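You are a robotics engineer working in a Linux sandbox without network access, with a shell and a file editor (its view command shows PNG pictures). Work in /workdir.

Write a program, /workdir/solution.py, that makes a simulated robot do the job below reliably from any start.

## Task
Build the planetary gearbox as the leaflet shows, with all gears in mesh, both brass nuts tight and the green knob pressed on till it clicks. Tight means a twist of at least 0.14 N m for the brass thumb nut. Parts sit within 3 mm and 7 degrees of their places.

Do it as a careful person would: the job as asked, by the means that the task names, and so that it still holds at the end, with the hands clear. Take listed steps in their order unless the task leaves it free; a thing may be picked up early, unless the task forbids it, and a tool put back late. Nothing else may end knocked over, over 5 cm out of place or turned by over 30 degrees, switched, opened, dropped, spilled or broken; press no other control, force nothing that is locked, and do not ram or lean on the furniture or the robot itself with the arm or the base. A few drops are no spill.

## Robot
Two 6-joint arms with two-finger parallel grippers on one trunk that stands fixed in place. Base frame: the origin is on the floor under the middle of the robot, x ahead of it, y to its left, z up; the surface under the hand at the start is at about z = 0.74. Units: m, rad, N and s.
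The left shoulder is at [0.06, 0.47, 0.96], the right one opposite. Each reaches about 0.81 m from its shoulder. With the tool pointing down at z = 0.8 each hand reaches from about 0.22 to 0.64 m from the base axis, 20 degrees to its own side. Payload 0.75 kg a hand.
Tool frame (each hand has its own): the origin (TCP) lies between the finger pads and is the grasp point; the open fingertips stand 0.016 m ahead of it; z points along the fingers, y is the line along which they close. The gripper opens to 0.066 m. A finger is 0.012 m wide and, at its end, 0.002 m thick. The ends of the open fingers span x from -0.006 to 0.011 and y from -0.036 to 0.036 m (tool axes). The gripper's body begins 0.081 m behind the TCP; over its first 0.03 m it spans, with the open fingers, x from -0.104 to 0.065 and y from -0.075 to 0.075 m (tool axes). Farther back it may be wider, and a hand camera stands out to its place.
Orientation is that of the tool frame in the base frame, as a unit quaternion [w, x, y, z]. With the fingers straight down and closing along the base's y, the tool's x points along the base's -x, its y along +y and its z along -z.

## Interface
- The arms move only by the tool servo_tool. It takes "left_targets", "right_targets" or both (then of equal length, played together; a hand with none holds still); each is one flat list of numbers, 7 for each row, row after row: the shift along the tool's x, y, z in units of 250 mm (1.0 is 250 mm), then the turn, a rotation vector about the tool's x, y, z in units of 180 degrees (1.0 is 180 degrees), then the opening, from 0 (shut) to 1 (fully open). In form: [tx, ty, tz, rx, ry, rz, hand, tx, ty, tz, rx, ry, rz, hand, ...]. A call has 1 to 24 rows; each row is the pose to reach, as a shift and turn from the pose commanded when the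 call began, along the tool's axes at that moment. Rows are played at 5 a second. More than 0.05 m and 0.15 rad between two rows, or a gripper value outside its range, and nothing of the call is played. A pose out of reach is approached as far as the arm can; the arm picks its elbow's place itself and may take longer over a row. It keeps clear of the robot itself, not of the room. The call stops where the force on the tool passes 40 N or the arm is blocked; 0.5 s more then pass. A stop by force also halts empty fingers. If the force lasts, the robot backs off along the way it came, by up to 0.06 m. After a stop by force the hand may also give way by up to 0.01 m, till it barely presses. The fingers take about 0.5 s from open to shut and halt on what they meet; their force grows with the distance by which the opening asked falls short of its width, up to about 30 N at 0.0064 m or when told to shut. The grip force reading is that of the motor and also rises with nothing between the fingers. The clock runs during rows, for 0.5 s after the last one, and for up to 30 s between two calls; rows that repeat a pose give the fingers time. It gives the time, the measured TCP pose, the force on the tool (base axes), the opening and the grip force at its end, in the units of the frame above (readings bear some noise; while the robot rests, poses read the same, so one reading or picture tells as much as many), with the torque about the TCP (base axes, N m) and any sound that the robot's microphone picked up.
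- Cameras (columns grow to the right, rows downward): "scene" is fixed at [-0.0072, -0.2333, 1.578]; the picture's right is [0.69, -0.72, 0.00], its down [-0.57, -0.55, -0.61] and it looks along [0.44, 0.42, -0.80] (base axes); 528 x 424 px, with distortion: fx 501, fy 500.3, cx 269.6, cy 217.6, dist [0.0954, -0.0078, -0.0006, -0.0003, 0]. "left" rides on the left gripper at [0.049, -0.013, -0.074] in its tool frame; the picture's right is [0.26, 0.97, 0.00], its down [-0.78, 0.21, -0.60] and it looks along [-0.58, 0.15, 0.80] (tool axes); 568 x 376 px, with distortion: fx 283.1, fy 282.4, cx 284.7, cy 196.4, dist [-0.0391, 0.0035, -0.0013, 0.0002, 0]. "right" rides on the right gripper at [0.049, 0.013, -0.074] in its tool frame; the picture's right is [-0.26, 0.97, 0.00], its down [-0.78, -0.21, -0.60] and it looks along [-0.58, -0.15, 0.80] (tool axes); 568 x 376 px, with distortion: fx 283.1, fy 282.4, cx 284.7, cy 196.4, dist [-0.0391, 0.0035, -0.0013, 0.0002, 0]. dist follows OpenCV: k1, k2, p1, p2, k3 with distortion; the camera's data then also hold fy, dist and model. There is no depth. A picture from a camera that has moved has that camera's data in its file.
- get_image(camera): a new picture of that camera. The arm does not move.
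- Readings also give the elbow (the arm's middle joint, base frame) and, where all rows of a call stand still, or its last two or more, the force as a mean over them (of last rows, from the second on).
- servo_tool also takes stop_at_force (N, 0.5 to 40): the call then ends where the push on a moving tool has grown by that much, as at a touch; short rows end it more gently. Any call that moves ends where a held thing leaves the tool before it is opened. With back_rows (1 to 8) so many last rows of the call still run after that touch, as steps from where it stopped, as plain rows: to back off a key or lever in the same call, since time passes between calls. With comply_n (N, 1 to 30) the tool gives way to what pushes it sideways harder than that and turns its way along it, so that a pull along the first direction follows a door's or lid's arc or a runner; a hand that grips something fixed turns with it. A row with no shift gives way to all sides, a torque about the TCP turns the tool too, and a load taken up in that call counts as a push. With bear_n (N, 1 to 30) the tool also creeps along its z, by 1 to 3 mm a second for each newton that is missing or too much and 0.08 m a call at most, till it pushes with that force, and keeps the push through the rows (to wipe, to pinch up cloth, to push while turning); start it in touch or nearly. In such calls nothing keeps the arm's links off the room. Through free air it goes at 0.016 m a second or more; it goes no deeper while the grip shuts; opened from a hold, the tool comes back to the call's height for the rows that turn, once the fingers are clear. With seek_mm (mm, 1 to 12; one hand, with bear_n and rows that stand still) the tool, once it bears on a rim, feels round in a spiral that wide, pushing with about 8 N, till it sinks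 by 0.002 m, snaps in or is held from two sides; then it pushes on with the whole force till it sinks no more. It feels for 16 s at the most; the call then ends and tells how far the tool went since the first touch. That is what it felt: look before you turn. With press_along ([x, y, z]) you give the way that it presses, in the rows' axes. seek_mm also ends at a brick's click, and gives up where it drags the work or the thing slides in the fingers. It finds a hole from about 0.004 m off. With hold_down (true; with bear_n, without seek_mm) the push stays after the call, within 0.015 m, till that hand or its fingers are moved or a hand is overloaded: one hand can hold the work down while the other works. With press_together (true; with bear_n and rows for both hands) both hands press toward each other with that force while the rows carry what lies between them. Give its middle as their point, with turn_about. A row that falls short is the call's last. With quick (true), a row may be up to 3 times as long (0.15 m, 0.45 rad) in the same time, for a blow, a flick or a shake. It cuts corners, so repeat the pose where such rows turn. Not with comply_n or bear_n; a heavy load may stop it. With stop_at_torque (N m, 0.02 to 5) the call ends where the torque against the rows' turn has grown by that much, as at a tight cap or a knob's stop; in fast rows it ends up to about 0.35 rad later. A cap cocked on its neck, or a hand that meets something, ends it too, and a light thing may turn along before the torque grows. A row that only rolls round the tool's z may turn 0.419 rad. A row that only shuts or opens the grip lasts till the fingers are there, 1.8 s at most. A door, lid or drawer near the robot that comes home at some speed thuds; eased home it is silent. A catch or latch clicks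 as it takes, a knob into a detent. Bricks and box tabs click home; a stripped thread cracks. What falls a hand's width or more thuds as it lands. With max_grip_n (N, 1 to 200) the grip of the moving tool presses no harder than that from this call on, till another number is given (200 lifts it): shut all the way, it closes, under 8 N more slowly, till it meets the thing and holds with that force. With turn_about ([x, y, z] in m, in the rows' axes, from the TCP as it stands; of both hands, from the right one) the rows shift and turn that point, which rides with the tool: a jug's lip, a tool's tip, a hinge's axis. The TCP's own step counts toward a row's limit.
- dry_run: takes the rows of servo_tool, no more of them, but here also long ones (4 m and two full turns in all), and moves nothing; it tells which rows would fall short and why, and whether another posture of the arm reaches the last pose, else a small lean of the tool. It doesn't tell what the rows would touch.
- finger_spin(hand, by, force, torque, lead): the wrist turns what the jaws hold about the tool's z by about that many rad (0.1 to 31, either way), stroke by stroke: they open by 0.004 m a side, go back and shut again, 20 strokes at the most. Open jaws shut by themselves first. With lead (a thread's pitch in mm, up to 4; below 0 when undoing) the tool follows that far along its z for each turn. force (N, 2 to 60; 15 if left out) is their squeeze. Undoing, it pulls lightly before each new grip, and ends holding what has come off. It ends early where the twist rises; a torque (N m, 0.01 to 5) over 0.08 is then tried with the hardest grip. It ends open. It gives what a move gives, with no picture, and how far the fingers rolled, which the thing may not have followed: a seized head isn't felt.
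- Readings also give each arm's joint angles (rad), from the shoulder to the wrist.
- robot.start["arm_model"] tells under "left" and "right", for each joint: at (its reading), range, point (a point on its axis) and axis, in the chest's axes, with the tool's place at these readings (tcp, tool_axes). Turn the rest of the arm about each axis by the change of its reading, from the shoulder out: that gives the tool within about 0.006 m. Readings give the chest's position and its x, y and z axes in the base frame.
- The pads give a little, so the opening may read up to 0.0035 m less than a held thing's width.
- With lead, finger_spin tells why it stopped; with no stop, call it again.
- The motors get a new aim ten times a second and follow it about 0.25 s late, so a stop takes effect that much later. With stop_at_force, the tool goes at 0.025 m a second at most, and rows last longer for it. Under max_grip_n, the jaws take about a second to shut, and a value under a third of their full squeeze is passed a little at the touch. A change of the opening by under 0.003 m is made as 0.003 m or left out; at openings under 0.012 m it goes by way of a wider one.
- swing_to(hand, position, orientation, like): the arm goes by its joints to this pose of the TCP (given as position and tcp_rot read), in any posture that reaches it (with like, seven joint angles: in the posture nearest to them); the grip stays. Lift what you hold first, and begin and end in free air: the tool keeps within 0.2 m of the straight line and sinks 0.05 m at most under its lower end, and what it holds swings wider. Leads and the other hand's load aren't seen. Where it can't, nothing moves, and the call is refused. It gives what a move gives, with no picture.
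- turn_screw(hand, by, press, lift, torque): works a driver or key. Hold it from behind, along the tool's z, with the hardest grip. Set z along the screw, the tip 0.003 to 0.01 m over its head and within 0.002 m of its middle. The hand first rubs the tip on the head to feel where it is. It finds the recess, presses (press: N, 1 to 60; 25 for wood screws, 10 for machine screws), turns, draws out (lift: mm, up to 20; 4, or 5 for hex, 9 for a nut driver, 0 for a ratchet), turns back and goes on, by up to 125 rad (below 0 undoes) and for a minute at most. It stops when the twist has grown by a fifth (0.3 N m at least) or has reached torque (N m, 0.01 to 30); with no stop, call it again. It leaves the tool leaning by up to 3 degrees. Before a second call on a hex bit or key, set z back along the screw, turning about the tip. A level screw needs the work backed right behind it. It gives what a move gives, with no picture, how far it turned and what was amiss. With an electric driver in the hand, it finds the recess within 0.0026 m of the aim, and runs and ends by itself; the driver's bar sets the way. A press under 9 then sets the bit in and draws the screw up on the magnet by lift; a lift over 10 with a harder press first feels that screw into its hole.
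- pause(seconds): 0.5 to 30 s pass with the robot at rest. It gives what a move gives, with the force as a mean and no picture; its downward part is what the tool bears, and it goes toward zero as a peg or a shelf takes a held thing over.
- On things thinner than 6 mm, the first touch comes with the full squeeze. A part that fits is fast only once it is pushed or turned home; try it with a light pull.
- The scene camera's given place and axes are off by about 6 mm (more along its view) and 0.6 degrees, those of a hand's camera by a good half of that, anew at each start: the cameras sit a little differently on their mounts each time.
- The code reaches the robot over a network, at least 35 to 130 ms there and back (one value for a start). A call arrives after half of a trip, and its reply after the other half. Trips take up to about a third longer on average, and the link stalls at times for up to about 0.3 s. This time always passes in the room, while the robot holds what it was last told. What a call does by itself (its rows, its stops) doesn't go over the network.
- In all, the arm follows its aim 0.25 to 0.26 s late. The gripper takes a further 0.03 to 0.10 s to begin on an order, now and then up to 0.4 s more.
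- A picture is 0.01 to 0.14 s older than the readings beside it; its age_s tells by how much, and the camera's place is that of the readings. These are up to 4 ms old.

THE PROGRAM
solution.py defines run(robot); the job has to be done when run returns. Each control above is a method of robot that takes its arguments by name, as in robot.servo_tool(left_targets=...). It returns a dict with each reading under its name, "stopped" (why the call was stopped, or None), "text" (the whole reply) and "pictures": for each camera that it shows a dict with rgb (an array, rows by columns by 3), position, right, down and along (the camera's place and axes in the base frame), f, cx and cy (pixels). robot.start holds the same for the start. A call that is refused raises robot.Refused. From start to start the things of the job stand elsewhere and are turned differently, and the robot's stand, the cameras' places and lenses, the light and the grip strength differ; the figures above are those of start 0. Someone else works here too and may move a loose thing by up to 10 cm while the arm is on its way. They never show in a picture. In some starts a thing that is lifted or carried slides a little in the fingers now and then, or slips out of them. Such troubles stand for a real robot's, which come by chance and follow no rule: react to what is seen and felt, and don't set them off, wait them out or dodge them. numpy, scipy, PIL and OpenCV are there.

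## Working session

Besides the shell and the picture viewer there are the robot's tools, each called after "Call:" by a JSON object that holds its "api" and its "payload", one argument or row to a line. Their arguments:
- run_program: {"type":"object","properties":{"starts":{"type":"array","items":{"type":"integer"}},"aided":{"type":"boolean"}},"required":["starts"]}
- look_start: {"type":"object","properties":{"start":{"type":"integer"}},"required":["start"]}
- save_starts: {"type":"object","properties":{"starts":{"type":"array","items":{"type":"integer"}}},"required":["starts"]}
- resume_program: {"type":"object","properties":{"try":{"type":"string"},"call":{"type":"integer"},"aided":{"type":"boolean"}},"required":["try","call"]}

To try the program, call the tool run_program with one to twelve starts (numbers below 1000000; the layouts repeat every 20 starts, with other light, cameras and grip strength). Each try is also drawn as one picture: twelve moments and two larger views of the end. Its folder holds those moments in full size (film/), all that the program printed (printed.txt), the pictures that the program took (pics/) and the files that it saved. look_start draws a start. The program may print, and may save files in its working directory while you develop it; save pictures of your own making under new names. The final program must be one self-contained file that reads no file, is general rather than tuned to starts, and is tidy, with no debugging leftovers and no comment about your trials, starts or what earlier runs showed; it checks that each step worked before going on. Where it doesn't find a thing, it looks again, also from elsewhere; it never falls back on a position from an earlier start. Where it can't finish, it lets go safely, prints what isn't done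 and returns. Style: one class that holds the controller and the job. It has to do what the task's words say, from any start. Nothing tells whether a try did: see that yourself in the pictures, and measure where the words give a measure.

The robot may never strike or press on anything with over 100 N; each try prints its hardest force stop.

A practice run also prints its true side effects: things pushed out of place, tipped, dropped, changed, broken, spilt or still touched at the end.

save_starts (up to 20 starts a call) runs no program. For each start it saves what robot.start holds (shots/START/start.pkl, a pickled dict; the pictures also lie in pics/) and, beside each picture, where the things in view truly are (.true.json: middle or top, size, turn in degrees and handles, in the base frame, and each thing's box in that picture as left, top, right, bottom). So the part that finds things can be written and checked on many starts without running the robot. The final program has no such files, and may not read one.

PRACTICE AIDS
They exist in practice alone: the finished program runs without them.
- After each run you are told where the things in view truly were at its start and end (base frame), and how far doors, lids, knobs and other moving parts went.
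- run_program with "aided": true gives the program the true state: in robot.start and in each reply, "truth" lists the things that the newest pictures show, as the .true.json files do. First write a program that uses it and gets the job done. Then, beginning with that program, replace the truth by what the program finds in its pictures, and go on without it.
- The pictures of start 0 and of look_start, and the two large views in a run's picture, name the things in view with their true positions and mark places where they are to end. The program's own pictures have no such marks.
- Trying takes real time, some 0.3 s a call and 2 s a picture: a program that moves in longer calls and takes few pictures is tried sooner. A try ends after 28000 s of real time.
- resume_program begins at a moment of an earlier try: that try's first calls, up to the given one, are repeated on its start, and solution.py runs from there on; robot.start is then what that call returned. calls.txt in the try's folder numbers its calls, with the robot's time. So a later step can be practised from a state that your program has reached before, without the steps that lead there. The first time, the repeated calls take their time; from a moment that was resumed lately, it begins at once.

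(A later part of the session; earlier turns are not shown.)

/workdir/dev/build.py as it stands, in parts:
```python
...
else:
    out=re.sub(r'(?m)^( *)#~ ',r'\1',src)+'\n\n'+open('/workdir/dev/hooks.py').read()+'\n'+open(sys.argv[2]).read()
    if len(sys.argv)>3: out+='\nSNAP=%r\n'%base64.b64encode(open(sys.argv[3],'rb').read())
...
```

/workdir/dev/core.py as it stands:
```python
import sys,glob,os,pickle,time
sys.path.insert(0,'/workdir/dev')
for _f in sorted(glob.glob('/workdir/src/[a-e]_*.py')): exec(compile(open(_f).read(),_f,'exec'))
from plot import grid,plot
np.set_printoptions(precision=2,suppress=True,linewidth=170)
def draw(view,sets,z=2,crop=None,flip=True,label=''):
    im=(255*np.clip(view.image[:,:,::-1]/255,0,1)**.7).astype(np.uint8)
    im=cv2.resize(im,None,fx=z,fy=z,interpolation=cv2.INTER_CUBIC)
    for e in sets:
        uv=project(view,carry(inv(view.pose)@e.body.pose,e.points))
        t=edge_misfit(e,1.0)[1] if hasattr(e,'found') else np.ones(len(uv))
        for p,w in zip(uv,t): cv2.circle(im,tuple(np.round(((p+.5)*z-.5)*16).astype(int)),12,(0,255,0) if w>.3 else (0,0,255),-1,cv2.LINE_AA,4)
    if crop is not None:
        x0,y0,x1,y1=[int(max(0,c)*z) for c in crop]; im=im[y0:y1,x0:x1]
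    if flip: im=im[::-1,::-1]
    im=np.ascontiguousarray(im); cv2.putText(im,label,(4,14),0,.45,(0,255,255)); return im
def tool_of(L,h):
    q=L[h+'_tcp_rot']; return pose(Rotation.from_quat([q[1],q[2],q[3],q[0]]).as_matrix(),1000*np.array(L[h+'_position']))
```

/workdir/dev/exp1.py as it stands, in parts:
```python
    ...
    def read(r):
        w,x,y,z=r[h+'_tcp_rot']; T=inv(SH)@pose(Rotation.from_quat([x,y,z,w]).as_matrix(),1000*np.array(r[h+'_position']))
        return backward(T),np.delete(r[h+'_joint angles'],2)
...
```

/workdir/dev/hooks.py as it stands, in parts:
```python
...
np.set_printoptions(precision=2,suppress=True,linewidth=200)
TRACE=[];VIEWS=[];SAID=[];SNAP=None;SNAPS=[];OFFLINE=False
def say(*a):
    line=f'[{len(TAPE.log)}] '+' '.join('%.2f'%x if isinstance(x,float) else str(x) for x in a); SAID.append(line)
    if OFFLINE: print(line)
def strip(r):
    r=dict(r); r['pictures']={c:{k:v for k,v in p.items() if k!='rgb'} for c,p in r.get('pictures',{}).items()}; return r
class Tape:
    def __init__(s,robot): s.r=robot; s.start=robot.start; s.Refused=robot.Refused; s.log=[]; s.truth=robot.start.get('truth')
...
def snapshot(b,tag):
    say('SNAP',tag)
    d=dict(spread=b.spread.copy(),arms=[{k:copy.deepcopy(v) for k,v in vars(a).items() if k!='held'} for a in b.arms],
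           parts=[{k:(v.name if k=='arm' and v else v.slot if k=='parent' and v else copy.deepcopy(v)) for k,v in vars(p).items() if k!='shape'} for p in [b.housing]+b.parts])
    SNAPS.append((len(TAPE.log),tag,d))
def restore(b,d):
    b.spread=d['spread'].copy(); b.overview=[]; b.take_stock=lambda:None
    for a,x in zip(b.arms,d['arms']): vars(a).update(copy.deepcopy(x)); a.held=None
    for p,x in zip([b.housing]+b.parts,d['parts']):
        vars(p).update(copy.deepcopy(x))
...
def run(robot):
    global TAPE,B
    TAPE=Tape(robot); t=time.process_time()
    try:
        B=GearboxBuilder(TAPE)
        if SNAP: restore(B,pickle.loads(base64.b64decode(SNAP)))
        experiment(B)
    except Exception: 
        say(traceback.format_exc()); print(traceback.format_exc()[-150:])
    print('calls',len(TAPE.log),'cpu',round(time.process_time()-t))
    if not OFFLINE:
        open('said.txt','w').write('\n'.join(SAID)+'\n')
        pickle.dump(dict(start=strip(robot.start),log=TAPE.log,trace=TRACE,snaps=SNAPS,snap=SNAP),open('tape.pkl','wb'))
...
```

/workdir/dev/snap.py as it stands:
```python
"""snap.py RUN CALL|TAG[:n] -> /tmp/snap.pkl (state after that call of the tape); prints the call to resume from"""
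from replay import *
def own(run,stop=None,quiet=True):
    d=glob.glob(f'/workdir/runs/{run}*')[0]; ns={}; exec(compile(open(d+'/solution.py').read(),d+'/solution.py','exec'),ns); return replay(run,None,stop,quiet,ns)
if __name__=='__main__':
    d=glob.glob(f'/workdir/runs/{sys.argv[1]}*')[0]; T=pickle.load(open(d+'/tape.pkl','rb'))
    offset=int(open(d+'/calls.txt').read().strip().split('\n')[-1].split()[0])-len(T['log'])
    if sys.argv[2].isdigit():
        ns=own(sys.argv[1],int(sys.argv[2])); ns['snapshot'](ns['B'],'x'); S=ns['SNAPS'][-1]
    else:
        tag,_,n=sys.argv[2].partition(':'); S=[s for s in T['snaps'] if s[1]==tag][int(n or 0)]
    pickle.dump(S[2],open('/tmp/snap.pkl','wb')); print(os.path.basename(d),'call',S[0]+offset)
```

```bash
cd /workdir; cat src/d_see.py src/e_search.py
```

```text
# ---------------------------------------------------------------- seeing

def make_view(picture):
    image = picture["rgb"].astype(np.float32)
    rotation = np.array([picture["right"], picture["down"], picture["along"]], float).T
    return Record(image=cv2.GaussianBlur(image, (0, 0), 0.6), gain=np.ones(3), fingers=[], bare=None,
                  size=np.array(image.shape[1::-1]), dist=np.array(picture["dist"], float),
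                  focal=np.array([picture["f"], picture["fy"]]),
                  centre=np.array([picture["cx"], picture["cy"]]),
                  pose=pose(Rotation.from_matrix(rotation).as_matrix(),
                            1000 * np.array(picture["position"])))


def distort(view, flat):
    k1, k2, p1, p2 = view.dist[:4]
    x, y = flat[..., 0], flat[..., 1]
    r2 = np.minimum(x * x + y * y, 3.0)
    scale = 1 + k1 * r2 + k2 * r2 * r2
    return np.stack([x * scale + 2 * p1 * x * y + p2 * (r2 + 2 * x * x),
                     y * scale + p1 * (r2 + 2 * y * y) + 2 * p2 * x * y], -1)


def project(view, points):
    """Pixels of points in the camera's frame."""
    return distort(view, points[..., :2] / np.maximum(points[..., 2:], 1.0)) * view.focal + view.centre


def pixels_of(view, points):
    """Pixels of points in the work frame."""
    return project(view, carry(inv(view.pose), points))


def rays(view, pixels):
    """Directions in the work frame through these pixels."""
    seen = (np.asarray(pixels, float) - view.centre) / view.focal
    flat = seen.copy()
    for _ in range(4):
        flat += seen - distort(view, flat)
    return unit(np.concatenate([flat, np.ones_like(flat[..., :1])], -1)) @ view.pose[:3, :3].T


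def inside(view, pixels, margin=3):
    return ((pixels > margin) & (pixels < view.size - 1 - margin)).all(-1)


def sample(image, pixels):
    pixels = pixels.astype(np.float32)
    return cv2.remap(image, pixels[..., 0], pixels[..., 1], cv2.INTER_LINEAR,
                     borderMode=cv2.BORDER_REPLICATE)


def finger_depth(view, directions):
    """How far these rays go before they meet a finger."""
    local = directions @ view.pose[:3, :3]
    depth = np.full(len(local), np.inf)
    for planes in view.fingers:
        rate = local @ planes[:, :3].T + 1e-12
        reach = -planes[:, 3] / rate
        enter = np.where(rate < 0, reach, 0).max(1)
        depth = np.where(enter < np.where(rate > 0, reach, depth[:, None]).min(1),
                         np.minimum(enter, depth), depth)
    return depth


def cast(view, directions, scene):
    """What these rays meet: its distance, its place in the scene list, its paint and its light."""
    eye = view.pose[:3, 3]
    depth = np.where(directions[:, 2] < -0.01, (TABLE - eye[2]) / np.minimum(directions[:, 2], -0.01), 5e3)
    owner = np.full(len(depth), -1)
    paint, light = np.zeros(len(depth), int), np.ones(len(depth))
    for index, body in enumerate(scene):
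        shape = body.shape
        o, d = carry(inv(body.pose), eye), directions @ body.pose[:3, :3] + 1e-9
        a, b = (shape.lo - 0.1 - o) / d, (shape.hi + 0.1 - o) / d
        near, far = np.maximum(np.minimum(a, b).max(1), 0), np.minimum(np.maximum(a, b).min(1), depth)
        k = np.flatnonzero(far > near)
        if not len(k):
            continue
        count = min(int((far - near)[k].max() / 0.6) + 3, 110)
        t = (near[k, None] + (far - near)[k, None] * np.linspace(0, 1, count)).astype(np.float32)
        o, d = o.astype(np.float32), d[k].astype(np.float32)
        cell = shape.cell_of(o[0] + d[:, :1] * t, o[1] + d[:, 1:2] * t)
        z = o[2] + d[:, 2:] * t
        low, top = shape.low.take(cell), shape.top.take(cell)
        full = (z >= low) & (z <= top)
        row = np.flatnonzero(full.any(1))
        first = full[row].argmax(1)
        before = z[row, np.maximum(first - 1, 0)]
        rise = body.pose[2, 2]
        wall = 0.9 * np.sqrt(max(0.0, 1 - rise * rise))
        facing = np.where(before > top[row, first], rise, np.where(before < low[row, first], -rise, wall))
        k = k[row]
        depth[k], owner[k] = t[row, first], index
        paint[k], light[k] = shape.paints.take(cell[row, first]), 0.58 + 0.42 * facing
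    finger = finger_depth(view, directions)
    hidden = finger < depth
    depth[hidden], owner[hidden], paint[hidden] = finger[hidden], -2, 1
    return depth, owner, paint, light


def hue(colours):
    return colours / (colours.sum(-1, keepdims=True) + 45) - colours.mean(-1, keepdims=True) / (
        colours.sum(-1, keepdims=True) + 45)


def expected_edges(view, body, scene, most=500):
    """The edges of a body that the view should show, with the colours on their two sides."""
    local = inv(view.pose) @ body.pose
    rows = outline_points(body.shape, inv(local)[:3, 3])
    points = carry(local, rows[:, :3])
    uv = project(view, points)
    keep = (points[:, 2] > 15) & inside(view, uv, 4)
    rows, points, uv = rows[keep], points[keep], uv[keep]
    along = unit(project(view, points + 0.1 * rows[:, 3:6] @ local[:3, :3].T) - uv)
    normal = along[:, ::-1] * [1, -1]
    grid = 2.5
    while True:
        key = (uv // grid) @ [1, 1000] + 1e6 * rows[:, 7]
        k = np.unique(key, return_index=True)[1]
        if len(k) <= 1.8 * most:
            break
        grid *= 1.4
    rows, points, uv, normal = rows[k], points[k], uv[k], normal[k]
    distance = np.linalg.norm(points, axis=1)
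    aside = normal * np.maximum(1.2, 0.7 + 0.9 * rows[:, 6] * view.focal[0] / distance)[:, None]
    directions = rays(view, np.r_[uv - aside, uv + aside])
    depth, owner, paint, light = (a.reshape(2, -1) for a in cast(view, directions, scene))
    slack = 1.2 + rows[:, 6] + 5 * distance / view.focal[0]
    own = owner == next(i for i, other in enumerate(scene) if other is body)
    seen = ((depth > distance - 1.5 * slack).all(0) & (owner != -2).all(0)
            & (own & (depth < distance + 2 * slack)).any(0))
    colours = COLOURS[paint] * light[..., None] * view.gain
    mirror = MIRRORS[paint].any(0)
    seen &= mirror & (paint[0] != paint[1]) | (np.abs(colours[1] - colours[0]).max(1) > 6)
    return Record(view=view, body=body, points=rows[seen, :3], uv=uv[seen], normal=normal[seen],
                  colours=colours[:, seen], mirror=mirror[seen], own=own[:, seen],
                  sheen=(MIRRORS[paint] * np.where(light < 0.8, 0.12, 0.04))[:, seen])


def edge_filter(edges):
    """For each edge, the colour weights that give 1 for the expected step across it."""
    change = edges.colours[1] - edges.colours[0]
    mean = unit(edges.colours.sum(0))
    weights = change - 0.85 * mean * (change * mean).sum(1, keepdims=True)
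    return weights / ((weights * change).sum(1, keepdims=True) + 12)


def find_edges(edges, reach):
    """Looks across each expected edge and notes the likeliest steps of colour."""
    steps = np.arange(-reach - 2, reach + 2.01, 0.5)
    line = sample(edges.view.image, edges.uv[:, None] + edges.normal[:, None] * steps[:, None])
    change = line[:, 4:] - line[:, :-4]
    answer = np.einsum("nsc,nc->ns", change, edge_filter(edges))
    plain = edges.mirror & (np.abs(hue(edges.colours / edges.view.gain)).max((0, 2)) < 0.06)
    answer[plain] = np.linalg.norm(change[plain], axis=2) / 60
    left, mid, right = answer[:, 1:-3], answer[:, 2:-2], answer[:, 3:-1]
    strong = np.linalg.norm(change[:, 2:-2], axis=2)
    weight = np.where((mid >= left) & (mid > right) & (mid > 0),
                      mid * mid / (mid * mid + 0.04) * strong ** 2 / (strong ** 2 + 25), 0)
    for side, colours in enumerate((line[:, :-8], line[:, 8:])):
        wanted = hue(edges.colours[side] / edges.view.gain)[:, None]
        allowed = 0.035 + 0.5 * np.linalg.norm(wanted, axis=2) + edges.sheen[side, :, None]
        off = np.linalg.norm(hue(colours / edges.view.gain) - wanted, axis=2) / allowed
        floor = np.where(edges.own[side], 0.02, 0.3)[:, None]
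        weight *= floor + (1 - floor) / (1 + off ** 4)
    best = np.argsort(-weight, 1)[:, :4]
    place = steps[4:-4] + 0.25 * (right - left) / np.maximum(2 * mid - left - right, 1e-6)
    edges.weight = np.take_along_axis(weight, best, 1)
    edges.found = np.clip(np.take_along_axis(place, best, 1), -reach - 1, reach + 1)
    return edges


def pixel_slopes(view, points, normal):
    """How far the pixels of points in the camera's frame go along the normals, for small steps."""
    slope = normal * view.focal / points[:, 2:]
    slope = np.c_[slope, -(slope * points[:, :2]).sum(1) / points[:, 2]]
    return np.c_[slope, np.cross(points, slope)]


def edge_misfit(edges, sigma):
    """How far each edge lies from what was found, the trust in that, and how poses change it."""
    view = edges.view
    local = inv(view.pose) @ edges.body.pose
    points = carry(local, edges.points)
    off = edges.found - ((project(view, points) - edges.uv) * edges.normal).sum(1, keepdims=True)
    share = edges.weight * np.exp(-0.5 * (off / sigma) ** 2)
    total = share.sum(1)
    trust = total / (total + 0.15) * edges.weight.max(1)
    slopes = pixel_slopes(view, points, edges.normal)
    own = slopes[:, :3] @ local[:3, :3]
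    return (share * off).sum(1) / (total + 1e-9), trust, -slopes, np.c_[own, np.cross(edges.points, own)]


def agreement(edges):
    """The share of the expected edges that the picture shows within a pixel."""
    if not len(edges.uv):
        return 0.0
    points = carry(inv(edges.view.pose) @ edges.body.pose, edges.points)
    off = edges.found - ((project(edges.view, points) - edges.uv) * edges.normal).sum(1, keepdims=True)
    return float((edges.weight * np.exp(-0.5 * off ** 2)).max(1).sum() / (len(off) + 3))


def fit(views, bodies, scene, free, spread, reaches=(7, 3), most=500):
    """Moves the free cameras and bodies, within their spread, onto the edges in the pictures.

    Returns the pull on them (their steps are spread @ pull), its information, and the edges.
    """
    start = [thing.pose for thing in free]
    slot = {id(thing): 6 * i for i, thing in enumerate(free)}
    size = 6 * len(free)
    moved, pull, info, sets = np.zeros(size), np.zeros(size), np.zeros((size, size)), []
    for reach in reaches:
        sets = [expected_edges(view, body, scene, most) for view in views for body in bodies]
        sets = [find_edges(edges, reach) for edges in sets if len(edges.uv) >= 6]
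        for sigma in np.geomspace(0.6 * reach, max(0.7, 0.2 * reach), 5):
            info, pull = np.zeros((size, size)), np.zeros(size)
            for edges in sets:
                off, trust, by_camera, by_body = edge_misfit(edges, sigma)
                slopes = np.zeros((len(off), size))
                for thing, columns in ((edges.view, by_camera), (edges.body, by_body)):
                    if id(thing) in slot:
                        slopes[:, slot[id(thing)]:slot[id(thing)] + 6] = columns
                trust = trust / (0.5 * sigma) ** 2 / (1 + trust.sum() / 40)
                info += slopes.T @ (slopes * trust[:, None])
                pull += slopes.T @ (trust * off)
            pull = np.linalg.solve(np.eye(size) + info @ spread, pull + info @ moved)
            moved = spread @ pull
            for i, thing in enumerate(free):
                thing.pose = start[i] @ step(moved[6 * i:6 * i + 6])
    return pull, info, sets


def sighting_doubt(view, body):
    """The spread of the errors in a body's pose that one picture cannot be rid of, most of all in range."""
    way = body.shape.middle - carry(inv(body.pose), view.pose[:3, 3])
    radius = np.linalg.norm(body.shape.hi - body.shape.lo) / 3
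    pixel = np.linalg.norm(way) / view.focal[0]
    errors = np.c_[adjoint(shift(*-body.shape.middle)) * pixel * np.repeat([0.3, 1 / radius], 3),
                   np.r_[way * pixel / radius, 0, 0, 0]]
    return errors @ errors.T


def edge_answers(sets, softness, moved):
    """How well a picture's slopes follow the expected edges, for each way of moving these.

    moved(points, pixels) gives the moved edges' pixels, one row for each edge.
    """
    view = sets[0].view
    points = np.vstack([carry(e.body.pose, e.points) for e in sets])
    uv, normal = (np.vstack([getattr(e, name) for e in sets]) for name in ("uv", "normal"))
    weights = np.vstack([edge_filter(e) for e in sets])
    soft = cv2.GaussianBlur(view.image, (0, 0), softness)
    slopes = [cv2.Sobel(soft, -1, *d) / 2.5 for d in ((1, 0), (0, 1))]
    chosen, total = np.linspace(0, len(uv) - 1, min(len(uv), 260)).astype(int), 0
    for k in np.array_split(chosen, 8):
        where = moved(points[k], uv[k])
        answer = sum(np.einsum("nsc,nc->ns", sample(slopes[a], where), weights[k] * normal[k, a, None])
                     for a in (0, 1))
        total = total + (np.clip(answer, -0.2, 0.5) * inside(view, where)).sum(0)
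    return total / len(chosen)


def best_slide(sets, reach, stride):
    """The slide of the picture, in pixels, that lays the most expected edges on real ones."""
    line = np.arange(-reach, reach + 0.01, stride)
    slides = np.stack(np.meshgrid(line, line), -1).reshape(-1, 2)
    return slides[edge_answers(sets, 0.7 * stride, lambda _, uv: uv[:, None] + slides).argmax()]


def sweep(sets, offsets, softness):
    """How well the bodies' edges lie on real ones when the bodies are shifted by these offsets."""
    return edge_answers(sets, softness, lambda points, _: pixels_of(sets[0].view, points[:, None] + offsets))


# ---------------------------------------------------------------- searching

NEAR_EDGE = -212
PLAN = np.stack(np.meshgrid(np.arange(NEAR_EDGE, LEAFLET, 1.5), np.arange(-500, 501, 1.5)), -1)
# For each kind: the paint that gives it away, and the rings (height, inner and outer radius) it fills.
CUES = {"cover": ("odd", [(9, 47, 54)]), "ring": ("odd", [(12, 46, 54)]), "carrier": ("teal", [(12, 0, 24)]),
        "sun": ("yellow", [(16, 0, 17)]), "planet": ("orange", [(12, 0, 16)]), "knob": ("green", [(12, 0, 15)]),
        "nut": ("brass", [(10, 0, 10)]), "bearing": ("odd", [(8, 5, 12)]), "axle": ("gleam", [(24, 0, 4.5), (7, 0, 6)])}
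# The turn about its own axis after which a kind looks the same; 0 for a round one.
PERIODS = {"bearing": 0, "carrier": 120 * DEG, "axle": 0, "planet": 30 * DEG, "ring": np.pi, "sun": 30 * DEG,
           "cover": np.pi, "nut": 0, "knob": 0}
PLAUSIBLE = 0.33  # the least score at which a close look takes a part to be there
TWO_FACED = ("bearing", "axle", "planet", "ring")


def grown(mask, radius):
    return widened(mask.astype(np.uint8), radius) > 0


def read_floor(view, board):
    """Notes, at half size, where a picture shows the bare floor's place and how odd it looks there."""
    colours = view.image[::2, ::2] / view.gain
    uv = 2 * np.stack(np.meshgrid(*map(np.arange, colours.shape[1::-1])), -1)
    directions = rays(view, uv.reshape(-1, 2))
    depth, owner, paint, light = (a.reshape(uv.shape[:2]) for a in cast(view, directions, [board]))
    x = view.pose[0, 3] + depth * directions[:, 0].reshape(depth.shape)
    ratio, bare = np.log(colours + 8), np.zeros(depth.shape, bool)
    for name in ("table", "wood"):
        region = ~grown((paint != list(PAINTS).index(name)) | (light < 0.9) | (x < NEAR_EDGE) | (x > LEAFLET), 1)
        if region.sum() > 200:
            ratio[region] -= np.median(ratio[region], 0)
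            bare |= region
    view.hues, view.open = hue(colours), ~grown(owner == -2, 2) & (x < LEAFLET + 8)
    view.brackets = grown(paint == list(PAINTS).index("orange"), 2)
    view.bare = bare & view.open & ~grown(np.linalg.norm(view.hues, axis=2) > 0.14, 3)
    ratio[~view.bare] = 0
    ratio -= (cv2.medianBlur(np.clip(128 + 200 * ratio, 0, 255).astype(np.uint8), 41) - 128.0) / 200
    tint = np.linalg.norm(ratio - ratio.mean(2, keepdims=True), axis=2)
    bright = ratio.mean(2)
    view.odd = {"odd": np.clip((np.abs(bright) + 2 * tint - 0.07) / 0.22, 0, 1),
                "gleam": np.clip((np.maximum(bright, -0.15 * bright) + 2 * tint - 0.07) / 0.22, 0, 1)}


def likeness(view, paint, others):
    """How much each pixel looks like an unknown part of this paint, and which pixels can tell."""
    taken = np.zeros(view.bare.shape, bool)
    for body in others:
        if paint in view.odd or np.linalg.norm(hue(COLOURS[body.shape.paints.max()]) - hue(np.array(PAINTS[paint]))) < 0.1:
            points = carry(inv(view.pose) @ body.pose, body.shape.cloud)
            uv = project(view, points)
            u, v = (uv[inside(view, uv, 1) & (points[:, 2] > 15)] / 2 + 0.5).astype(int).T
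            taken[v, u] = True
    free = ~grown(taken, 2)
    if paint in view.odd:
        return view.odd[paint] * free, view.bare
    wanted = hue(np.array(PAINTS[paint], float))
    along = view.hues @ unit(wanted)
    across = np.linalg.norm(view.hues - along[..., None] * unit(wanted), axis=2)
    like = np.clip(along / np.linalg.norm(wanted) / 0.3 - 1.3, 0, 1) * np.clip(4 - 10 * across / np.maximum(along, 0.01), 0, 1)
    return like * free * ~view.brackets, view.open


def clues(kind, views, others, ground):
    """The likeliest places for a part of this kind: (strength, x, y, number of the cue)."""
    paint, rings = CUES[kind]
    likes = [np.dstack([like * valid, valid]).astype(np.float32)
             for like, valid in (likeness(view, paint, others) for view in views)]
    floor = np.minimum(widened(ground, 0 if kind == "axle" else 6).take(ground_cell(PLAN)), 0)
    found = []
    for number, (height, inner, outer) in enumerate(rings):
        points, total = np.dstack([PLAN, floor + height]), 0
        for view, like in zip(views, likes):
            local = carry(inv(view.pose), points).astype(np.float32)
            uv = project(view, local)
            weight = inside(view, uv) * (local[..., 2] > 15) * np.minimum(250 / np.linalg.norm(local, axis=2), 1.3) ** 4
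            total = total + sample(like, uv / 2) * weight[..., None]
        line = 1.5 * np.arange(-int(outer / 1.5) - 7, int(outer / 1.5) + 8)
        r = np.hypot(*np.meshgrid(line, line))
        means = []
        for mask in ((r >= inner) & (r <= outer), (r > outer + 3) & (r < outer + 9)):
            sums = cv2.filter2D(total, -1, mask / mask.sum())
            means.append(sums[..., 0] / (sums[..., 1] + 0.15))
        cue = (means[0] - (0.2 if paint in PAINTS else 0.7) * means[1]).astype(np.float32)
        peaks = (cue >= widened(cue, int(min(outer, 20) / 1.5) + 3)) & (cue > 0.08)
        found += [(cue[i, j], *PLAN[i, j], number) for i, j in zip(*np.nonzero(peaks))]
    return sorted(found, reverse=True)


def attitudes(kind, cue):
    """The turns in which a part may lie, in two groups, the usual ones first."""
    period = PERIODS[kind]
    spins = np.arange(0, period - 0.01, (7.5 if kind == "ring" else 15) * DEG) if period else [0]

    def tipped(tilts, count, spins):
        return [turn(z=a) @ turn(y=t * DEG) @ turn(z=s - a) for t in tilts for s in spins
                for a in np.arange(count if t % 180 else 1) * 2 * np.pi / count]

    if kind == "axle":
        return ([np.eye(4)], []) if cue == 0 else ([turn(z=a) @ turn(y=-90 * DEG) for a in np.arange(0, 180, 22.5) * DEG], [])
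    if kind in ("ring", "cover"):
        return tipped([0], 1, spins), tipped([180] * (kind == "cover"), 1, spins) + tipped([18], 4, spins[::2])
    if kind == "carrier":
        return tipped([0], 1, spins), tipped([25], 6, spins[::2]) + tipped([180], 1, spins)
    odd = {"sun": [30, 65, 90, 117], "nut": [28, 55, 90, 140], "knob": [28, 55, 90, 150]}.get(kind, [28, 55, 90])
    return tipped([0] if kind in TWO_FACED + ("sun",) else [0, 180], 1, spins), tipped(odd, 8, spins[:1])


def hold_on(shape, where, height):
    """How far a shape at this pose floats above the terrain."""
    return float(clearance(where, shape.cloud, height))


def judge(sets):
    """How well the pictures bear a fit out: the share of its edges that they show, less for few edges."""
    counts = np.array([len(e.uv) for e in sets])
    return float(np.dot([agreement(e) for e in sets], counts) / (counts.sum() + 15))


def shape_at(shapes, kind, where):
    return shapes["streak" if kind == "axle" and abs(where[2, 2]) < 0.4 else kind]


def trial(kind, shapes, where, views, scene, sigma, reaches):
    """Fits a part to the pictures, beginning at a pose; returns its score and pose."""
    body = Record(kind=kind, shape=shape_at(shapes, kind, where), pose=where)
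    sets = fit(views, [body], scene + [body], [body], np.diag(sigma) ** 2, reaches, 110)[2]
    return judge(sets), body.pose


def find_ears(kind, shapes, where, views, scene):
    """Turns a ring or a cover by whole teeth or spokes till its ears lie where the pictures show them."""
    def shown(where):
        body, total = Record(shape=shapes[kind], pose=where), 0.0
        for view in views:
            edges = expected_edges(view, body, scene + [body], 400)
            if len(edges.uv) >= 6:
                edges = find_edges(edges, 3)
                near = (edges.weight * np.exp(-0.3 * edges.found ** 2)).max(1)
                total += (near - 0.15)[np.abs(edges.points[:, 1]) > 55].sum()
        return total

    return max(where @ about(2, np.arange(0, 180, 10 if kind == "ring" else 90) * DEG), key=shown)


def best_pose(kind, shapes, clue, views, scene, height):
    """Tries a part's attitudes at a clue; returns the best fit's score and pose."""
    _, x, y, cue = clue
    shape, over, under, sunk = shapes[kind], widened(height, 2), narrowed(height, 2), narrowed(height, 5)
    spot = np.array([x, y, height.take(ground_cell(np.array([x, y]))) + 8])
    probes = spot + np.c_[disc(min(shape.hi[0], 45)), np.zeros(len(disc(min(shape.hi[0], 45))))]
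    shown = [(inside(v, pixels_of(v, probes)) & np.isinf(finger_depth(v, unit(probes - v.pose[:3, 3])))).mean()
             * min(1.0, 230 / np.linalg.norm(spot - v.pose[:3, 3])) ** 1.5 for v in views]
    views = [views[k] for k in np.argsort(shown)[::-1][:4] if shown[k] > 0.15]
    scene = [body for body in scene if body.kind == "board" or np.linalg.norm(body.pose[:2, 3] - spot[:2]) < 140]
    trials = []

    def attempt(where, views, reaches, turning):
        sigma = [4, 4, 3, turning, turning, 0.25 if PERIODS[kind] else 0]
        if kind == "axle":
            sigma = [4, 4, 0.5, 0.02, 0.02, 0] if cue == 0 else [0.5, 4, 4, 0.3, 0.02, 0]
        score, where = trial(kind, shapes, where, views, scene, sigma, reaches)
        afloat = max(0.0, hold_on(shape, where, over) - 1.5, -hold_on(shape, where, under) - 1.5)
        return score / (1 + (afloat / 5) ** 2) * (1 + 0.04 * where[2, 2]), where

    for group in attitudes(kind, cue):
        for attitude in group:
            where = shift(x, y) @ attitude @ shift(z=-shape.middle[2] * (0.75 if kind == "sun" else 1))
            high, low = (-hold_on(shape, where, floor) for floor in (height, sunk))
            trials += [attempt(lifted(where, z), views[:2], (8, 4), 0.03 if abs(where[2, 2]) > 0.99 else 0.25)
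                       for z in [high] + [low] * (high - low > 7)]
        trials.sort(key=lambda found: -found[0])
        best = max((attempt(where, views, (4, 2.5), 0.1) for _, where in trials[:3]), key=lambda found: found[0])
        if kind in ("ring", "cover"):
            best = attempt(find_ears(kind, shapes, best[1], views, scene), views, (4, 2.5), 0.1)
        if best[0] > 0.6:
            break
    return best
```

```bash
cd /workdir; python - <<'E'
import re
s=open('dev/hooks.py').read()
s=s.replace("TRACE=[];VIEWS=[];","class Views(list):\n    def append(s,v):\n        if OFFLINE: list.append(s,v)\nTRACE=[];VIEWS=Views();")
s=s.replace("    if OFFLINE: print(line)\n","    if OFFLINE: print(line)\n    else: open('said.txt','a').write(line+'\\n')\n")
s=s.replace("    SNAPS.append((len(TAPE.log),tag,d))\n","    SNAPS.append((len(TAPE.log),tag,d))\n    if tag=='trouble': dump()\ndef dump():\n    if not OFFLINE: pickle.dump(dict(start=strip(TAPE.start),log=TAPE.log,trace=TRACE,snaps=SNAPS,snap=SNAP),open('tape.pkl','wb'))\n")
a=s.index("    if not OFFLINE:\n        open('said.txt','w')"); b=s.index("NAME={")
s=s[:a]+"    dump()\n"+s[b:]
s=s.replace("print('calls',len(TAPE.log),'cpu',round(time.process_time()-t))","import resource; print('calls',len(TAPE.log),'cpu',round(time.process_time()-t),'MB',resource.getrusage(resource.RUSAGE_SELF).ru_maxrss//1024)")
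open('dev/hooks.py','w').write(s)
E
awk '/place 3.72/{f=1} f' runs/033_start101/said.txt | head -135 | grep -v sees | tr -s ' ' | cut -c1-110 | head -66
```

```text
[68] place 3.72 True [ 0.02 -0.1 9.96] -45.00
[68] SNAP held bearing
[73] in [-0.59 0.74] 14.04 0.00 tilt 1.03 F -0.29 0
[75] in [ 0.62 -2.21] 7.73 -0.00 tilt 0.78 F 0.22 0
[77] in [-0.05 0.48] 9.29 0.00 tilt 1.40 F -1.14 0
[79] in [-0.15 -0.03] 7.29 0.00 tilt 1.48 F 0.35 0
[81] in [-0.06 1.01] 4.99 0.00 tilt 1.79 F -0.35 0
[83] in [-0.31 0.63] 4.20 0.00 tilt 1.62 F 0.71 0
[85] in [-0.52 0.77] 4.15 0.00 tilt 1.27 F 3.67 1
[87] in [-0.8 0.77] 4.22 0.00 tilt 1.04 F 3.16 2
[89] in [-0.78 0.93] 4.18 0.00 tilt 0.78 F 0.71 0
[91] in [-0.74 0.95] 4.21 0.00 tilt 0.64 F 2.66 1
[93] in [-1. 0.89] 4.12 0.00 tilt 0.44 F 2.62 2
[95] in [-0.82 0.73] 4.15 -0.00 tilt 0.25 F 4.49 3
[97] in [-0.85 0.81] 4.13 0.00 tilt 0.08 F 2.16 4
[99] in [-0.68 0.58] 4.24 -0.00 tilt 0.23 F 4.79 5
[101] in [-0.45 0.34] 4.21 -0.00 tilt 0.33 F 3.15 6
[103] in [-0.5 0.27] 4.22 0.00 tilt 0.23 F 4.06 7
[105] in [-0.37 0.27] 4.25 0.00 tilt 0.36 F 3.30 8
[107] in [-0.08 0.06] 4.26 0.00 tilt 0.25 F 4.02 9
[109] in [-0.16 0.06] 4.28 0.00 tilt 0.38 F 4.42 10
[111] in [-0.37 0.21] 4.15 0.00 tilt 0.49 F 5.59 11
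[113] in [-0.29 0.06] 4.24 -0.00 tilt 0.39 F 4.07 12
[115] in [ 1.86 -1.61] 9.51 -0.00 tilt 0.27 F 0.58 0
[117] in [ 1.56 -0.21] 7.77 0.00 tilt 0.41 F -2.49 0
[119] in [0.67 0.09] 7.55 0.00 tilt 0.85 F -0.75 0
[121] in [ 0.61 -1.19] 4.97 0.00 tilt 0.56 F 2.08 1
[123] in [ 0.12 -0.8 ] 4.79 0.00 tilt 0.54 F -0.84 0
[125] in [-0.15 -0.76] 4.58 0.00 tilt 0.52 F 2.68 1
[127] in [-0.39 -0.22] 4.20 0.00 tilt 0.63 F -0.17 0
[129] in [-0.31 -0.23] 4.26 0.00 tilt 0.53 F 2.35 1
[131] in [-0.51 0.04] 4.06 0.00 tilt 0.32 F 1.49 0
[133] in [-0.69 0.12] 3.97 0.00 tilt 0.39 F 2.57 1
[135] in [-0.44 0.06] 4.04 0.00 tilt 0.18 F 3.01 2
[137] in [-0.44 0.08] 4.06 0.00 tilt 0.07 F 2.36 3
[139] in [-0.52 0.1 ] 3.97 0.00 tilt 0.16 F 1.92 4
[141] in [-0.12 -0.19] 4.23 -0.00 tilt 0.25 F 2.97 5
[143] in [-0.05 -0.14] 4.12 -0.00 tilt 0.31 F 4.12 6
[145] in [-0.1 0.03] 4.02 -0.00 tilt 0.66 F 4.05 7
[147] in [-0.04 -0.05] 4.02 -0.00 tilt 0.82 F 3.85 8
[149] in [-0.05 -0.08] 4.01 -0.00 tilt 0.96 F 2.51 9
[151] in [-0.01 -0.04] 4.01 -0.00 tilt 1.07 F 5.22 10
[153] in [-0. -0.14] 4.06 -0.00 tilt 1.12 F 5.63 11
[155] in [ 0.03 -0.11] 4.02 -0.00 tilt 1.27 F 5.01 12
[157] in [0. 0.79] 12.21 0.00 tilt 0.19 F 0.20 0
[159] in [1.78 0.41] 6.53 -0.00 tilt 0.65 F -0.15 0
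[161] in [-0.14 0.26] 7.88 0.00 tilt 0.02 F -0.18 0
[163] in [0.02 1.87] 5.47 0.00 tilt 0.54 F -0.97 0
[165] in [-0.68 1.63] 4.14 0.00 tilt 0.71 F 0.13 0
[167] in [-0.88 1.6 ] 4.00 0.00 tilt 0.69 F 1.95 1
[169] in [-1.11 1.45] 3.95 0.00 tilt 0.68 F 1.75 0
[171] in [-1.37 1.68] 3.94 0.00 tilt 0.72 F 2.45 1
[173] in [-1.4 1.67] 3.89 0.00 tilt 0.83 F 0.74 0
[175] in [-1.33 1.6 ] 3.83 0.00 tilt 0.92 F 4.31 1
[177] in [-1.45 1.7 ] 3.78 0.00 tilt 0.92 F 2.88 2
[179] in [-1.33 1.64] 3.81 0.00 tilt 0.77 F 3.06 3
[181] in [-1.08 1.41] 3.78 0.00 tilt 0.87 F 4.30 4
[183] in [-1.16 1.52] 3.79 0.00 tilt 0.85 F 2.81 5
[185] in [-0.79 1.44] 3.77 0.00 tilt 1.09 F 1.74 0
[187] in [-0.72 1.37] 3.80 0.00 tilt 0.99 F 3.54 1
[189] in [-0.54 1.26] 3.71 0.00 tilt 1.39 F 5.85 2
[191] in [-0.61 1.28] 3.74 0.00 tilt 1.23 F 6.08 3
[193] in [-0.63 1.29] 3.76 0.00 tilt 1.25 F 6.19 4
[195] in [-0.63 1.25] 3.69 0.00 tilt 1.35 F 4.83 5
[195] SNAP in bearing
[199] left [ 0.69 -2.43 3.12 -0.05 0.33 -0. ] err [ 1.4 -2.1 3. ] true [-1. 1. 10.] tilt 0/0
```

```bash
cd /workdir; awk '/place 1.21/{f=1} f' runs/033_start101/said.txt | head -135 | tr -s ' ' | cut -c1-110 | paste - - | sed 's/sees axle//; s/\[[0-9]*\] in//' | cut -c1-170 | head -66
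```

```text
[314] place 1.21 True [ -0.79 -29.79 17.5 ] 54.88	[314] SNAP held axle
[317]  0.22 47 err [-1.1 -0.9 -2. ] true [ -1. -28. 56.] tilt 2/3	[319] sees axle 0.16 42 err [-1.6 -1.3 -1.6] true [ 1. -26. 47.] tilt 1/4
 [-0.22 -2.44] 17.36 -0.00 tilt 0.18 F 0.28 0	[321]  0.14 43 err [-1.7 -1. -1.5] true [ 0. -28. 41.] tilt 1/4
 [ 1.01 -0.67] 11.47 0.01 tilt 0.69 F 0.13 0	[323]  0.12 42 err [-1.6 -0.9 -2.2] true [ 1. -28. 43.] tilt 1/4
 [-0.23 -0.75] 12.78 0.01 tilt 0.71 F -1.05 0	[325]  0.13 41 err [-1.6 -1.2 -1.7] true [ 1. -28. 41.] tilt 1/4
 [-0.17 -0.45] 11.35 0.01 tilt 0.74 F 0.66 0	[327]  0.14 43 err [-1.3 -1.2 -1.7] true [ 0. -29. 36.] tilt 1/3
 [0.62 0.62] 6.32 0.01 tilt 1.16 F 0.92 0	[329]  0.12 46 err [-1.4 -1.1 -1.7] true [ 2. -28. 38.] tilt 1/4
 [-1.32 -0.6 ] 8.29 0.00 tilt 0.88 F -0.02 0	[331]  0.14 46 err [-1.3 -1. -2.3] true [ 1. -28. 36.] tilt 1/3
 [-0.28 -0.56] 5.73 0.01 tilt 1.16 F 0.91 0	[333]  0.14 45 err [-1.8 -0.8 -2.3] true [ 2. -28. 36.] tilt 2/3
 [-0.51 -0.71] 5.74 0.01 tilt 1.17 F 3.33 1	[335]  0.13 41 err [-1.6 -0.7 -2.2] true [ 2. -28. 36.] tilt 1/3
 [-0.63 -0.76] 5.81 0.01 tilt 1.09 F 2.60 2	[337]  0.15 43 err [-1.5 -1.7 -2.4] true [ 2. -27. 36.] tilt 2/3
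 [-0.72 -0.71] 5.70 0.01 tilt 1.34 F 2.35 3	[339]  0.13 41 err [-1.7 -1.1 -2.4] true [ 2. -28. 36.] tilt 2/3
 [-0.43 -0.31] 5.65 0.01 tilt 1.48 F 2.08 4	[341]  0.16 45 err [-1.6 -0.9 -2.4] true [ 2. -28. 36.] tilt 2/3
 [-0.43 -0.36] 5.69 0.01 tilt 1.42 F 4.01 5	[343]  0.17 45 err [-1.7 -0.7 -2. ] true [ 0. -28. 44.] tilt 1/4
 [ 1.74 -0.77] 14.07 0.00 tilt 0.42 F 0.79 0	[345]  0.14 49 err [-1.2 -1.5 -1.7] true [ 0. -26. 41.] tilt 1/5
 [ 1.25 -2.08] 11.43 -0.00 tilt 0.27 F -0.56 0	[347]  0.15 47 err [-1.1 -1.5 -1.7] true [ 0. -26. 41.] tilt 1/4
 [ 1.08 -1.97] 11.42 0.00 tilt 0.25 F -2.49 0	[349]  0.14 43 err [-1.6 -0.9 -1.6] true [ 0. -28. 40.] tilt 1/4
 [ 1.68 -0.45] 10.48 0.01 tilt 0.72 F -0.89 0	[351]  0.17 45 err [-1.3 -1.4 -2. ] true [ 0. -28. 37.] tilt 1/4
 [1.37 0.15] 7.12 0.01 tilt 0.71 F -0.10 0	[353]  0.11 47 err [-1.3 -0.9 -2.1] true [ 1. -27. 37.] tilt 1/4
 [ 0.21 -1.6 ] 7.02 0.00 tilt 0.67 F -2.08 0	[355]  0.14 47 err [-1.3 -1. -2.3] true [ 1. -27. 36.] tilt 1/4
 [ 0.23 -1.53] 5.89 0.01 tilt 0.70 F 1.92 1	[357]  0.16 48 err [-1.1 -0.9 -2.3] true [ 1. -27. 36.] tilt 1/4
 [ 0.13 -1.59] 5.87 0.01 tilt 0.89 F 0.41 0	[359]  0.14 47 err [-1. -0.9 -2.4] true [ 1. -27. 36.] tilt 2/4
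 [ 0.09 -1.58] 5.79 0.01 tilt 0.95 F -0.22 0	[361]  0.15 51 err [-1.8 -0.8 -2.4] true [ 2. -27. 36.] tilt 2/4
 [-0. -1.57] 5.83 0.01 tilt 1.15 F 2.72 1	[363]  0.14 46 err [-1.8 -0.9 -2.5] true [ 2. -27. 36.] tilt 2/3
 [ 0.02 -1.52] 5.75 0.01 tilt 1.27 F 1.97 2	[365]  0.16 46 err [-1.8 -0.8 -2.4] true [ 2. -27. 36.] tilt 2/3
 [ 0.05 -1.48] 5.82 0.02 tilt 1.26 F 4.15 3	[367]  0.14 47 err [-1.6 -0.8 -2.5] true [ 2. -27. 36.] tilt 2/3
 [-0.04 -1.48] 5.76 0.01 tilt 1.17 F 3.76 4	[369]  0.15 46 err [-1.5 -1.8 -2.5] true [ 2. -26. 36.] tilt 2/3
 [-0.09 -1.48] 5.80 0.02 tilt 1.25 F 2.43 5	[371]  0.15 47 err [-1.3 -1.1 -2.3] true [ 2. -28. 44.] tilt 1/5
 [-0.19 -0.36] 13.99 -0.00 tilt 0.12 F -0.34 0	[373]  0.17 47 err [-1.2 -1.3 -1.5] true [ 2. -28. 42.] tilt 1/4
 [-0.33 0.07] 12.79 0.01 tilt 0.76 F -0.85 0	[375]  0.18 44 err [-1. -1.7 -1.9] true [ 2. -28. 42.] tilt 1/4
 [-0.61 0.53] 12.43 0.01 tilt 1.23 F -1.62 0	[377]  0.18 44 err [-1.3 -1. -1.5] true [ 1. -30. 37.] tilt 2/4
 [0.77 1.99] 7.80 0.02 tilt 2.09 F 0.19 0	[379]  0.18 45 err [-1.6 -1.6 -1.1] true [ 2. -29. 36.] tilt 2/4
 [0.04 1.59] 7.23 0.02 tilt 2.06 F -0.34 0	[381]  0.17 47 err [-1.1 -1.2 -1.7] true [ 2. -28. 36.] tilt 1/4
 [-0.12 0.23] 6.62 0.02 tilt 1.41 F -1.55 0	[383]  0.18 45 err [-1.6 -1.1 -1.6] true [ 3. -28. 36.] tilt 2/4
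 [-0.33 0.14] 6.73 0.02 tilt 1.77 F 4.05 1	[385]  0.19 46 err [-1.4 -1.1 -1.4] true [ 3. -28. 36.] tilt 2/4
 [-0.18 0.17] 6.92 0.02 tilt 2.01 F 1.98 2	[387]  0.13 44 err [-2. -1.1 -1.6] true [ 4. -28. 36.] tilt 2/4
 [-0.14 0.17] 6.76 0.02 tilt 1.97 F 0.64 0	[389]  0.14 43 err [-1.6 -1.1 -1.5] true [ 4. -28. 36.] tilt 2/4
 [-0.08 0.21] 6.85 0.03 tilt 2.02 F 2.01 1	[391]  0.15 45 err [-1.3 -1. -1.6] true [ 4. -28. 36.] tilt 2/3
 [-0.2 0.25] 6.75 0.04 tilt 2.66 F 2.91 2	[393]  0.20 44 err [-1.4 -1.3 -1.4] true [ 4. -28. 36.] tilt 2/4
 [0.09 0.45] 7.00 0.03 tilt 2.65 F 4.79 3	[395]  0.12 46 err [-1.4 -1.4 -0.5] true [ 4. -28. 35.] tilt 2/4
 [0.12 0.48] 6.91 0.03 tilt 2.59 F 3.48 4	[397]  0.13 45 err [-1.4 -1.4 -0.4] true [ 4. -28. 35.] tilt 2/4
 [0.1 0.59] 7.05 0.04 tilt 2.71 F 4.56 5	[399]  0.13 43 err [-1.6 -1.8 -1.3] true [ 4. -27. 42.] tilt 1/6
 [ 0.46 -0.54] 13.07 0.00 tilt 0.39 F 0.55 0	[401]  0.12 43 err [-1.7 -1.5 -0.9] true [ 5. -26. 40.] tilt 1/6
 [-0.5 -1.93] 11.54 0.00 tilt 0.25 F -1.17 0	[403]  0.15 46 err [-1.2 -1.2 -1.1] true [ 4. -27. 36.] tilt 1/6
 [-0.05 -1.14] 7.38 0.00 tilt 0.12 F -0.47 0	[405]  0.13 44 err [-1.4 -1.1 -1.2] true [ 5. -27. 36.] tilt 2/6
 [-0.95 -1.25] 7.25 0.01 tilt 0.76 F -1.16 0	[407]  0.13 45 err [-1.1 -0.9 -1.2] true [ 5. -27. 36.] tilt 2/6
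 [-0.91 -1.48] 7.28 0.01 tilt 0.85 F 2.59 1	[409]  0.13 44 err [-1.7 -1.5 -1.1] true [ 6. -26. 36.] tilt 2/6
 [-0.77 -1.68] 7.37 0.02 tilt 1.06 F 1.63 0	[411]  0.13 43 err [-1.4 -1.3 -1.3] true [ 6. -26. 36.] tilt 2/6
 [-0.63 -1.88] 7.19 0.02 tilt 1.25 F 2.98 1	[413]  0.13 44 err [-1.2 -1.2 -1.3] true [ 6. -26. 36.] tilt 2/6
 [-0.55 -1.93] 7.16 0.02 tilt 1.32 F 2.55 2	[415]  0.14 44 err [-2. -1.1 -1.5] true [ 7. -26. 36.] tilt 2/6
 [-0.69 -2.09] 7.05 0.03 tilt 1.60 F 2.64 3	[417]  0.13 43 err [-2. -1.2 -1.5] true [ 7. -26. 36.] tilt 2/6
 [-0.53 -2. ] 7.04 0.03 tilt 1.63 F 3.80 4	[419]  0.13 44 err [-1.9 -1.2 -1.4] true [ 7. -26. 36.] tilt 2/5
 [-0.42 -1.82] 7.11 0.04 tilt 2.00 F 3.01 5	[421]  0.14 43 err [-1.6 -1.2 -1.1] true [ 5. -26. 45.] tilt 1/7
 [ 1.41 -2.14] 16.41 -0.00 tilt 0.26 F -0.35 0	[423]  0.14 42 err [-1.4 -1. -1.1] true [ 5. -27. 43.] tilt 1/6
 [ 1.14 -1.29] 14.49 0.00 tilt 0.24 F 0.27 0	[425]  0.13 43 err [-1.3 -1.4 -0.9] true [ 4. -28. 38.] tilt 1/6
 [1.94 0.5 ] 9.70 0.01 tilt 0.86 F 0.28 0	[427]  0.14 43 err [-1.6 -1.8 -0.6] true [ 6. -27. 38.] tilt 1/6
 [-0.03 -0.35] 9.97 0.01 tilt 0.79 F -0.97 0	[429]  0.12 45 err [-1.9 -1.1 -1.5] true [ 5. -28. 36.] tilt 1/6
 [ 1.47 -0.02] 7.09 0.01 tilt 0.83 F 0.25 0	[431]  0.13 43 err [-1.1 -1.7 -1.5] true [ 5. -27. 36.] tilt 1/6
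 [ 0.96 -0.35] 7.13 0.02 tilt 0.83 F 0.41 0	[433]  0.13 42 err [-1.5 -1.4 -1.5] true [ 6. -27. 36.] tilt 2/6
 [ 0.84 -0.51] 7.09 0.02 tilt 1.03 F 2.35 1	[435]  0.12 44 err [-1.5 -1.3 -0.5] true [ 6. -27. 35.] tilt 2/6
 [ 1.02 -0.56] 7.07 0.02 tilt 1.02 F -0.31 0	[437]  0.14 46 err [-1.3 -1.3 -0.5] true [ 6. -27. 35.] tilt 2/6
 [ 1.1 -0.4] 7.11 0.02 tilt 1.22 F 3.48 1	[439]  0.14 46 err [-1.2 -1.1 -0.5] true [ 6. -27. 35.] tilt 2/6
 [ 1.1 -0.49] 7.12 0.03 tilt 1.36 F 2.64 2	[441]  0.15 44 err [-1.9 -1.1 -0.6] true [ 7. -27. 35.] tilt 2/6
 [ 0.73 -0.53] 7.03 0.03 tilt 1.60 F 2.53 3	[443]  0.16 45 err [-1.9 -1.2 -0.5] true [ 7. -27. 35.] tilt 2/5
 [ 0.83 -0.42] 7.16 0.03 tilt 1.63 F 4.64 4	[445]  0.13 46 err [-1.8 -1.2 -0.6] true [ 7. -27. 35.] tilt 2/5
 [ 0.94 -0.32] 7.07 0.03 tilt 1.75 F 3.45 5	[445] TROUBLE the axle does not go in
```

```bash
cd /workdir; cat dev/see.py dev/replay.py; ls runs/033_start101/pics | sed -n '1,3p;100,104p'; ls runs/033_start101/pics | wc -l
```

```text
"""see.py RUN KIND CALL,CALL,... [half size] [zoom]: crops round a part, without and with the model's edges"""
from snap import *
from core import draw
run,kind,calls=sys.argv[1],sys.argv[2],[int(c) for c in sys.argv[3].split(',')]; R=int(sys.argv[4]) if len(sys.argv)>4 else 40; Z=float(sys.argv[5]) if len(sys.argv)>5 else 2.5
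d=glob.glob(f'/workdir/runs/{run}*')[0]; ns={}; exec(compile(open(d+'/solution.py').read(),d+'/solution.py','exec'),ns)
G=ns['GearboxBuilder']; old=G.match; A=[];Bm=[]
def match(b,view):
    v=old(b,view); n=len(ns['TAPE'].log)
    if n in calls:
        tip=b.hand(v.arm)[:3,3]; p=min([p for p in b.known() if p.kind==kind],key=lambda p:np.linalg.norm(p.pose[:3,3]-tip))
        u,w=ns['pixels_of'](v,ns['carry'](p.pose,p.shape.middle)); c=(u-R,w-R,u+R,w+R)
        import core
        S=[core.find_edges(e,3) for e in [core.expected_edges(v,o,b.scene()) for o in b.known() if b.in_sight(v,o)] if len(e.uv)>2]
        print(n,v.scores.get(id(p)),[(round(core.agreement(e),2),len(e.uv)) for e in S if e.body is p])
        A.append(draw(v,[],Z,c,label=str(n))); Bm.append(draw(v,S,Z,c))
    return v
G.match=match; replay(run,None,max(calls)+1,True,ns); grid(A+Bm,len(A),'/workdir/v/a.png')
"""offline replay of a taped run with the current sources:  ns=replay(run, experiment file)"""
import sys,glob,re,pickle,os,json
sys.path.insert(0,'/workdir/dev')
import numpy as np,cv2
from plot import grid,plot
class End(BaseException): pass
class Player:
    class Refused(Exception): pass
    def __init__(s,run,stop=None):
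        s.dir=glob.glob(f'/workdir/runs/{run}*')[0]; s.T=pickle.load(open(s.dir+'/tape.pkl','rb')); s.n=0; s.stop=stop; s.worst=0
        s.files=sorted(glob.glob(s.dir+'/pics/*.png'),key=lambda f:int(os.path.basename(f).split('_')[0])); s.start=s.T['start']
        first=min(int(os.path.basename(f).split('_')[0]) for f in s.files)
        for c,p in s.start['pictures'].items(): p['rgb']=np.zeros((376,568,3),np.uint8)
        s.pics=s.files[len(s.files)-sum(l[0]=='get_image' for l in s.T['log']):]; s.k=0
    def __getattr__(s,name):
        def call(**k):
            if s.n>=len(s.T['log']) or s.n==s.stop: raise End('end of tape')
            n,k0,r=s.T['log'][s.n]
            if n!=name or (name=='get_image' and k!=k0): raise End(f'diverged at {s.n}: {name} for {n}')
            s.n+=1
            if isinstance(r,str): raise s.Refused(r)
            if name=='get_image':
                r=dict(r,pictures={k['camera']:dict(r['pictures'][k['camera']],rgb=cv2.imread(s.pics[s.k])[:,:,::-1])}); s.k+=1
            return r
        return call
def code(exp=None):
    src=''.join(open(f).read() for f in sorted(glob.glob('/workdir/src/[a-z]_*.py')))
    out=re.sub(r'(?m)^( *)#~ ',r'\1',src)+'\n\n'+open('/workdir/dev/hooks.py').read()+'\n'+(open('/workdir/dev/'+exp).read() if exp else '')
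    open('/tmp/replayed.py','w').write(out); ns={}; exec(compile(out,'/tmp/replayed.py','exec'),ns); return ns
def replay(run,exp,stop=None,quiet=True,ns=None):
    ns=ns or code(exp); P=Player(run,stop); ns['OFFLINE']=True; ns['SNAP']=P.T.get('snap')
    for k in ('VIEWS','TRACE','SAID','SNAPS'): ns[k].clear()
    if quiet: ns['print']=lambda *a:None
    try: ns['run'](P)
    except End as e: print(e)
    ns['P']=P; return ns
000_left.json
000_left.png
000_right.json
125_left.png
127_left.json
127_left.png
130_left.json
130_left.png
422
```

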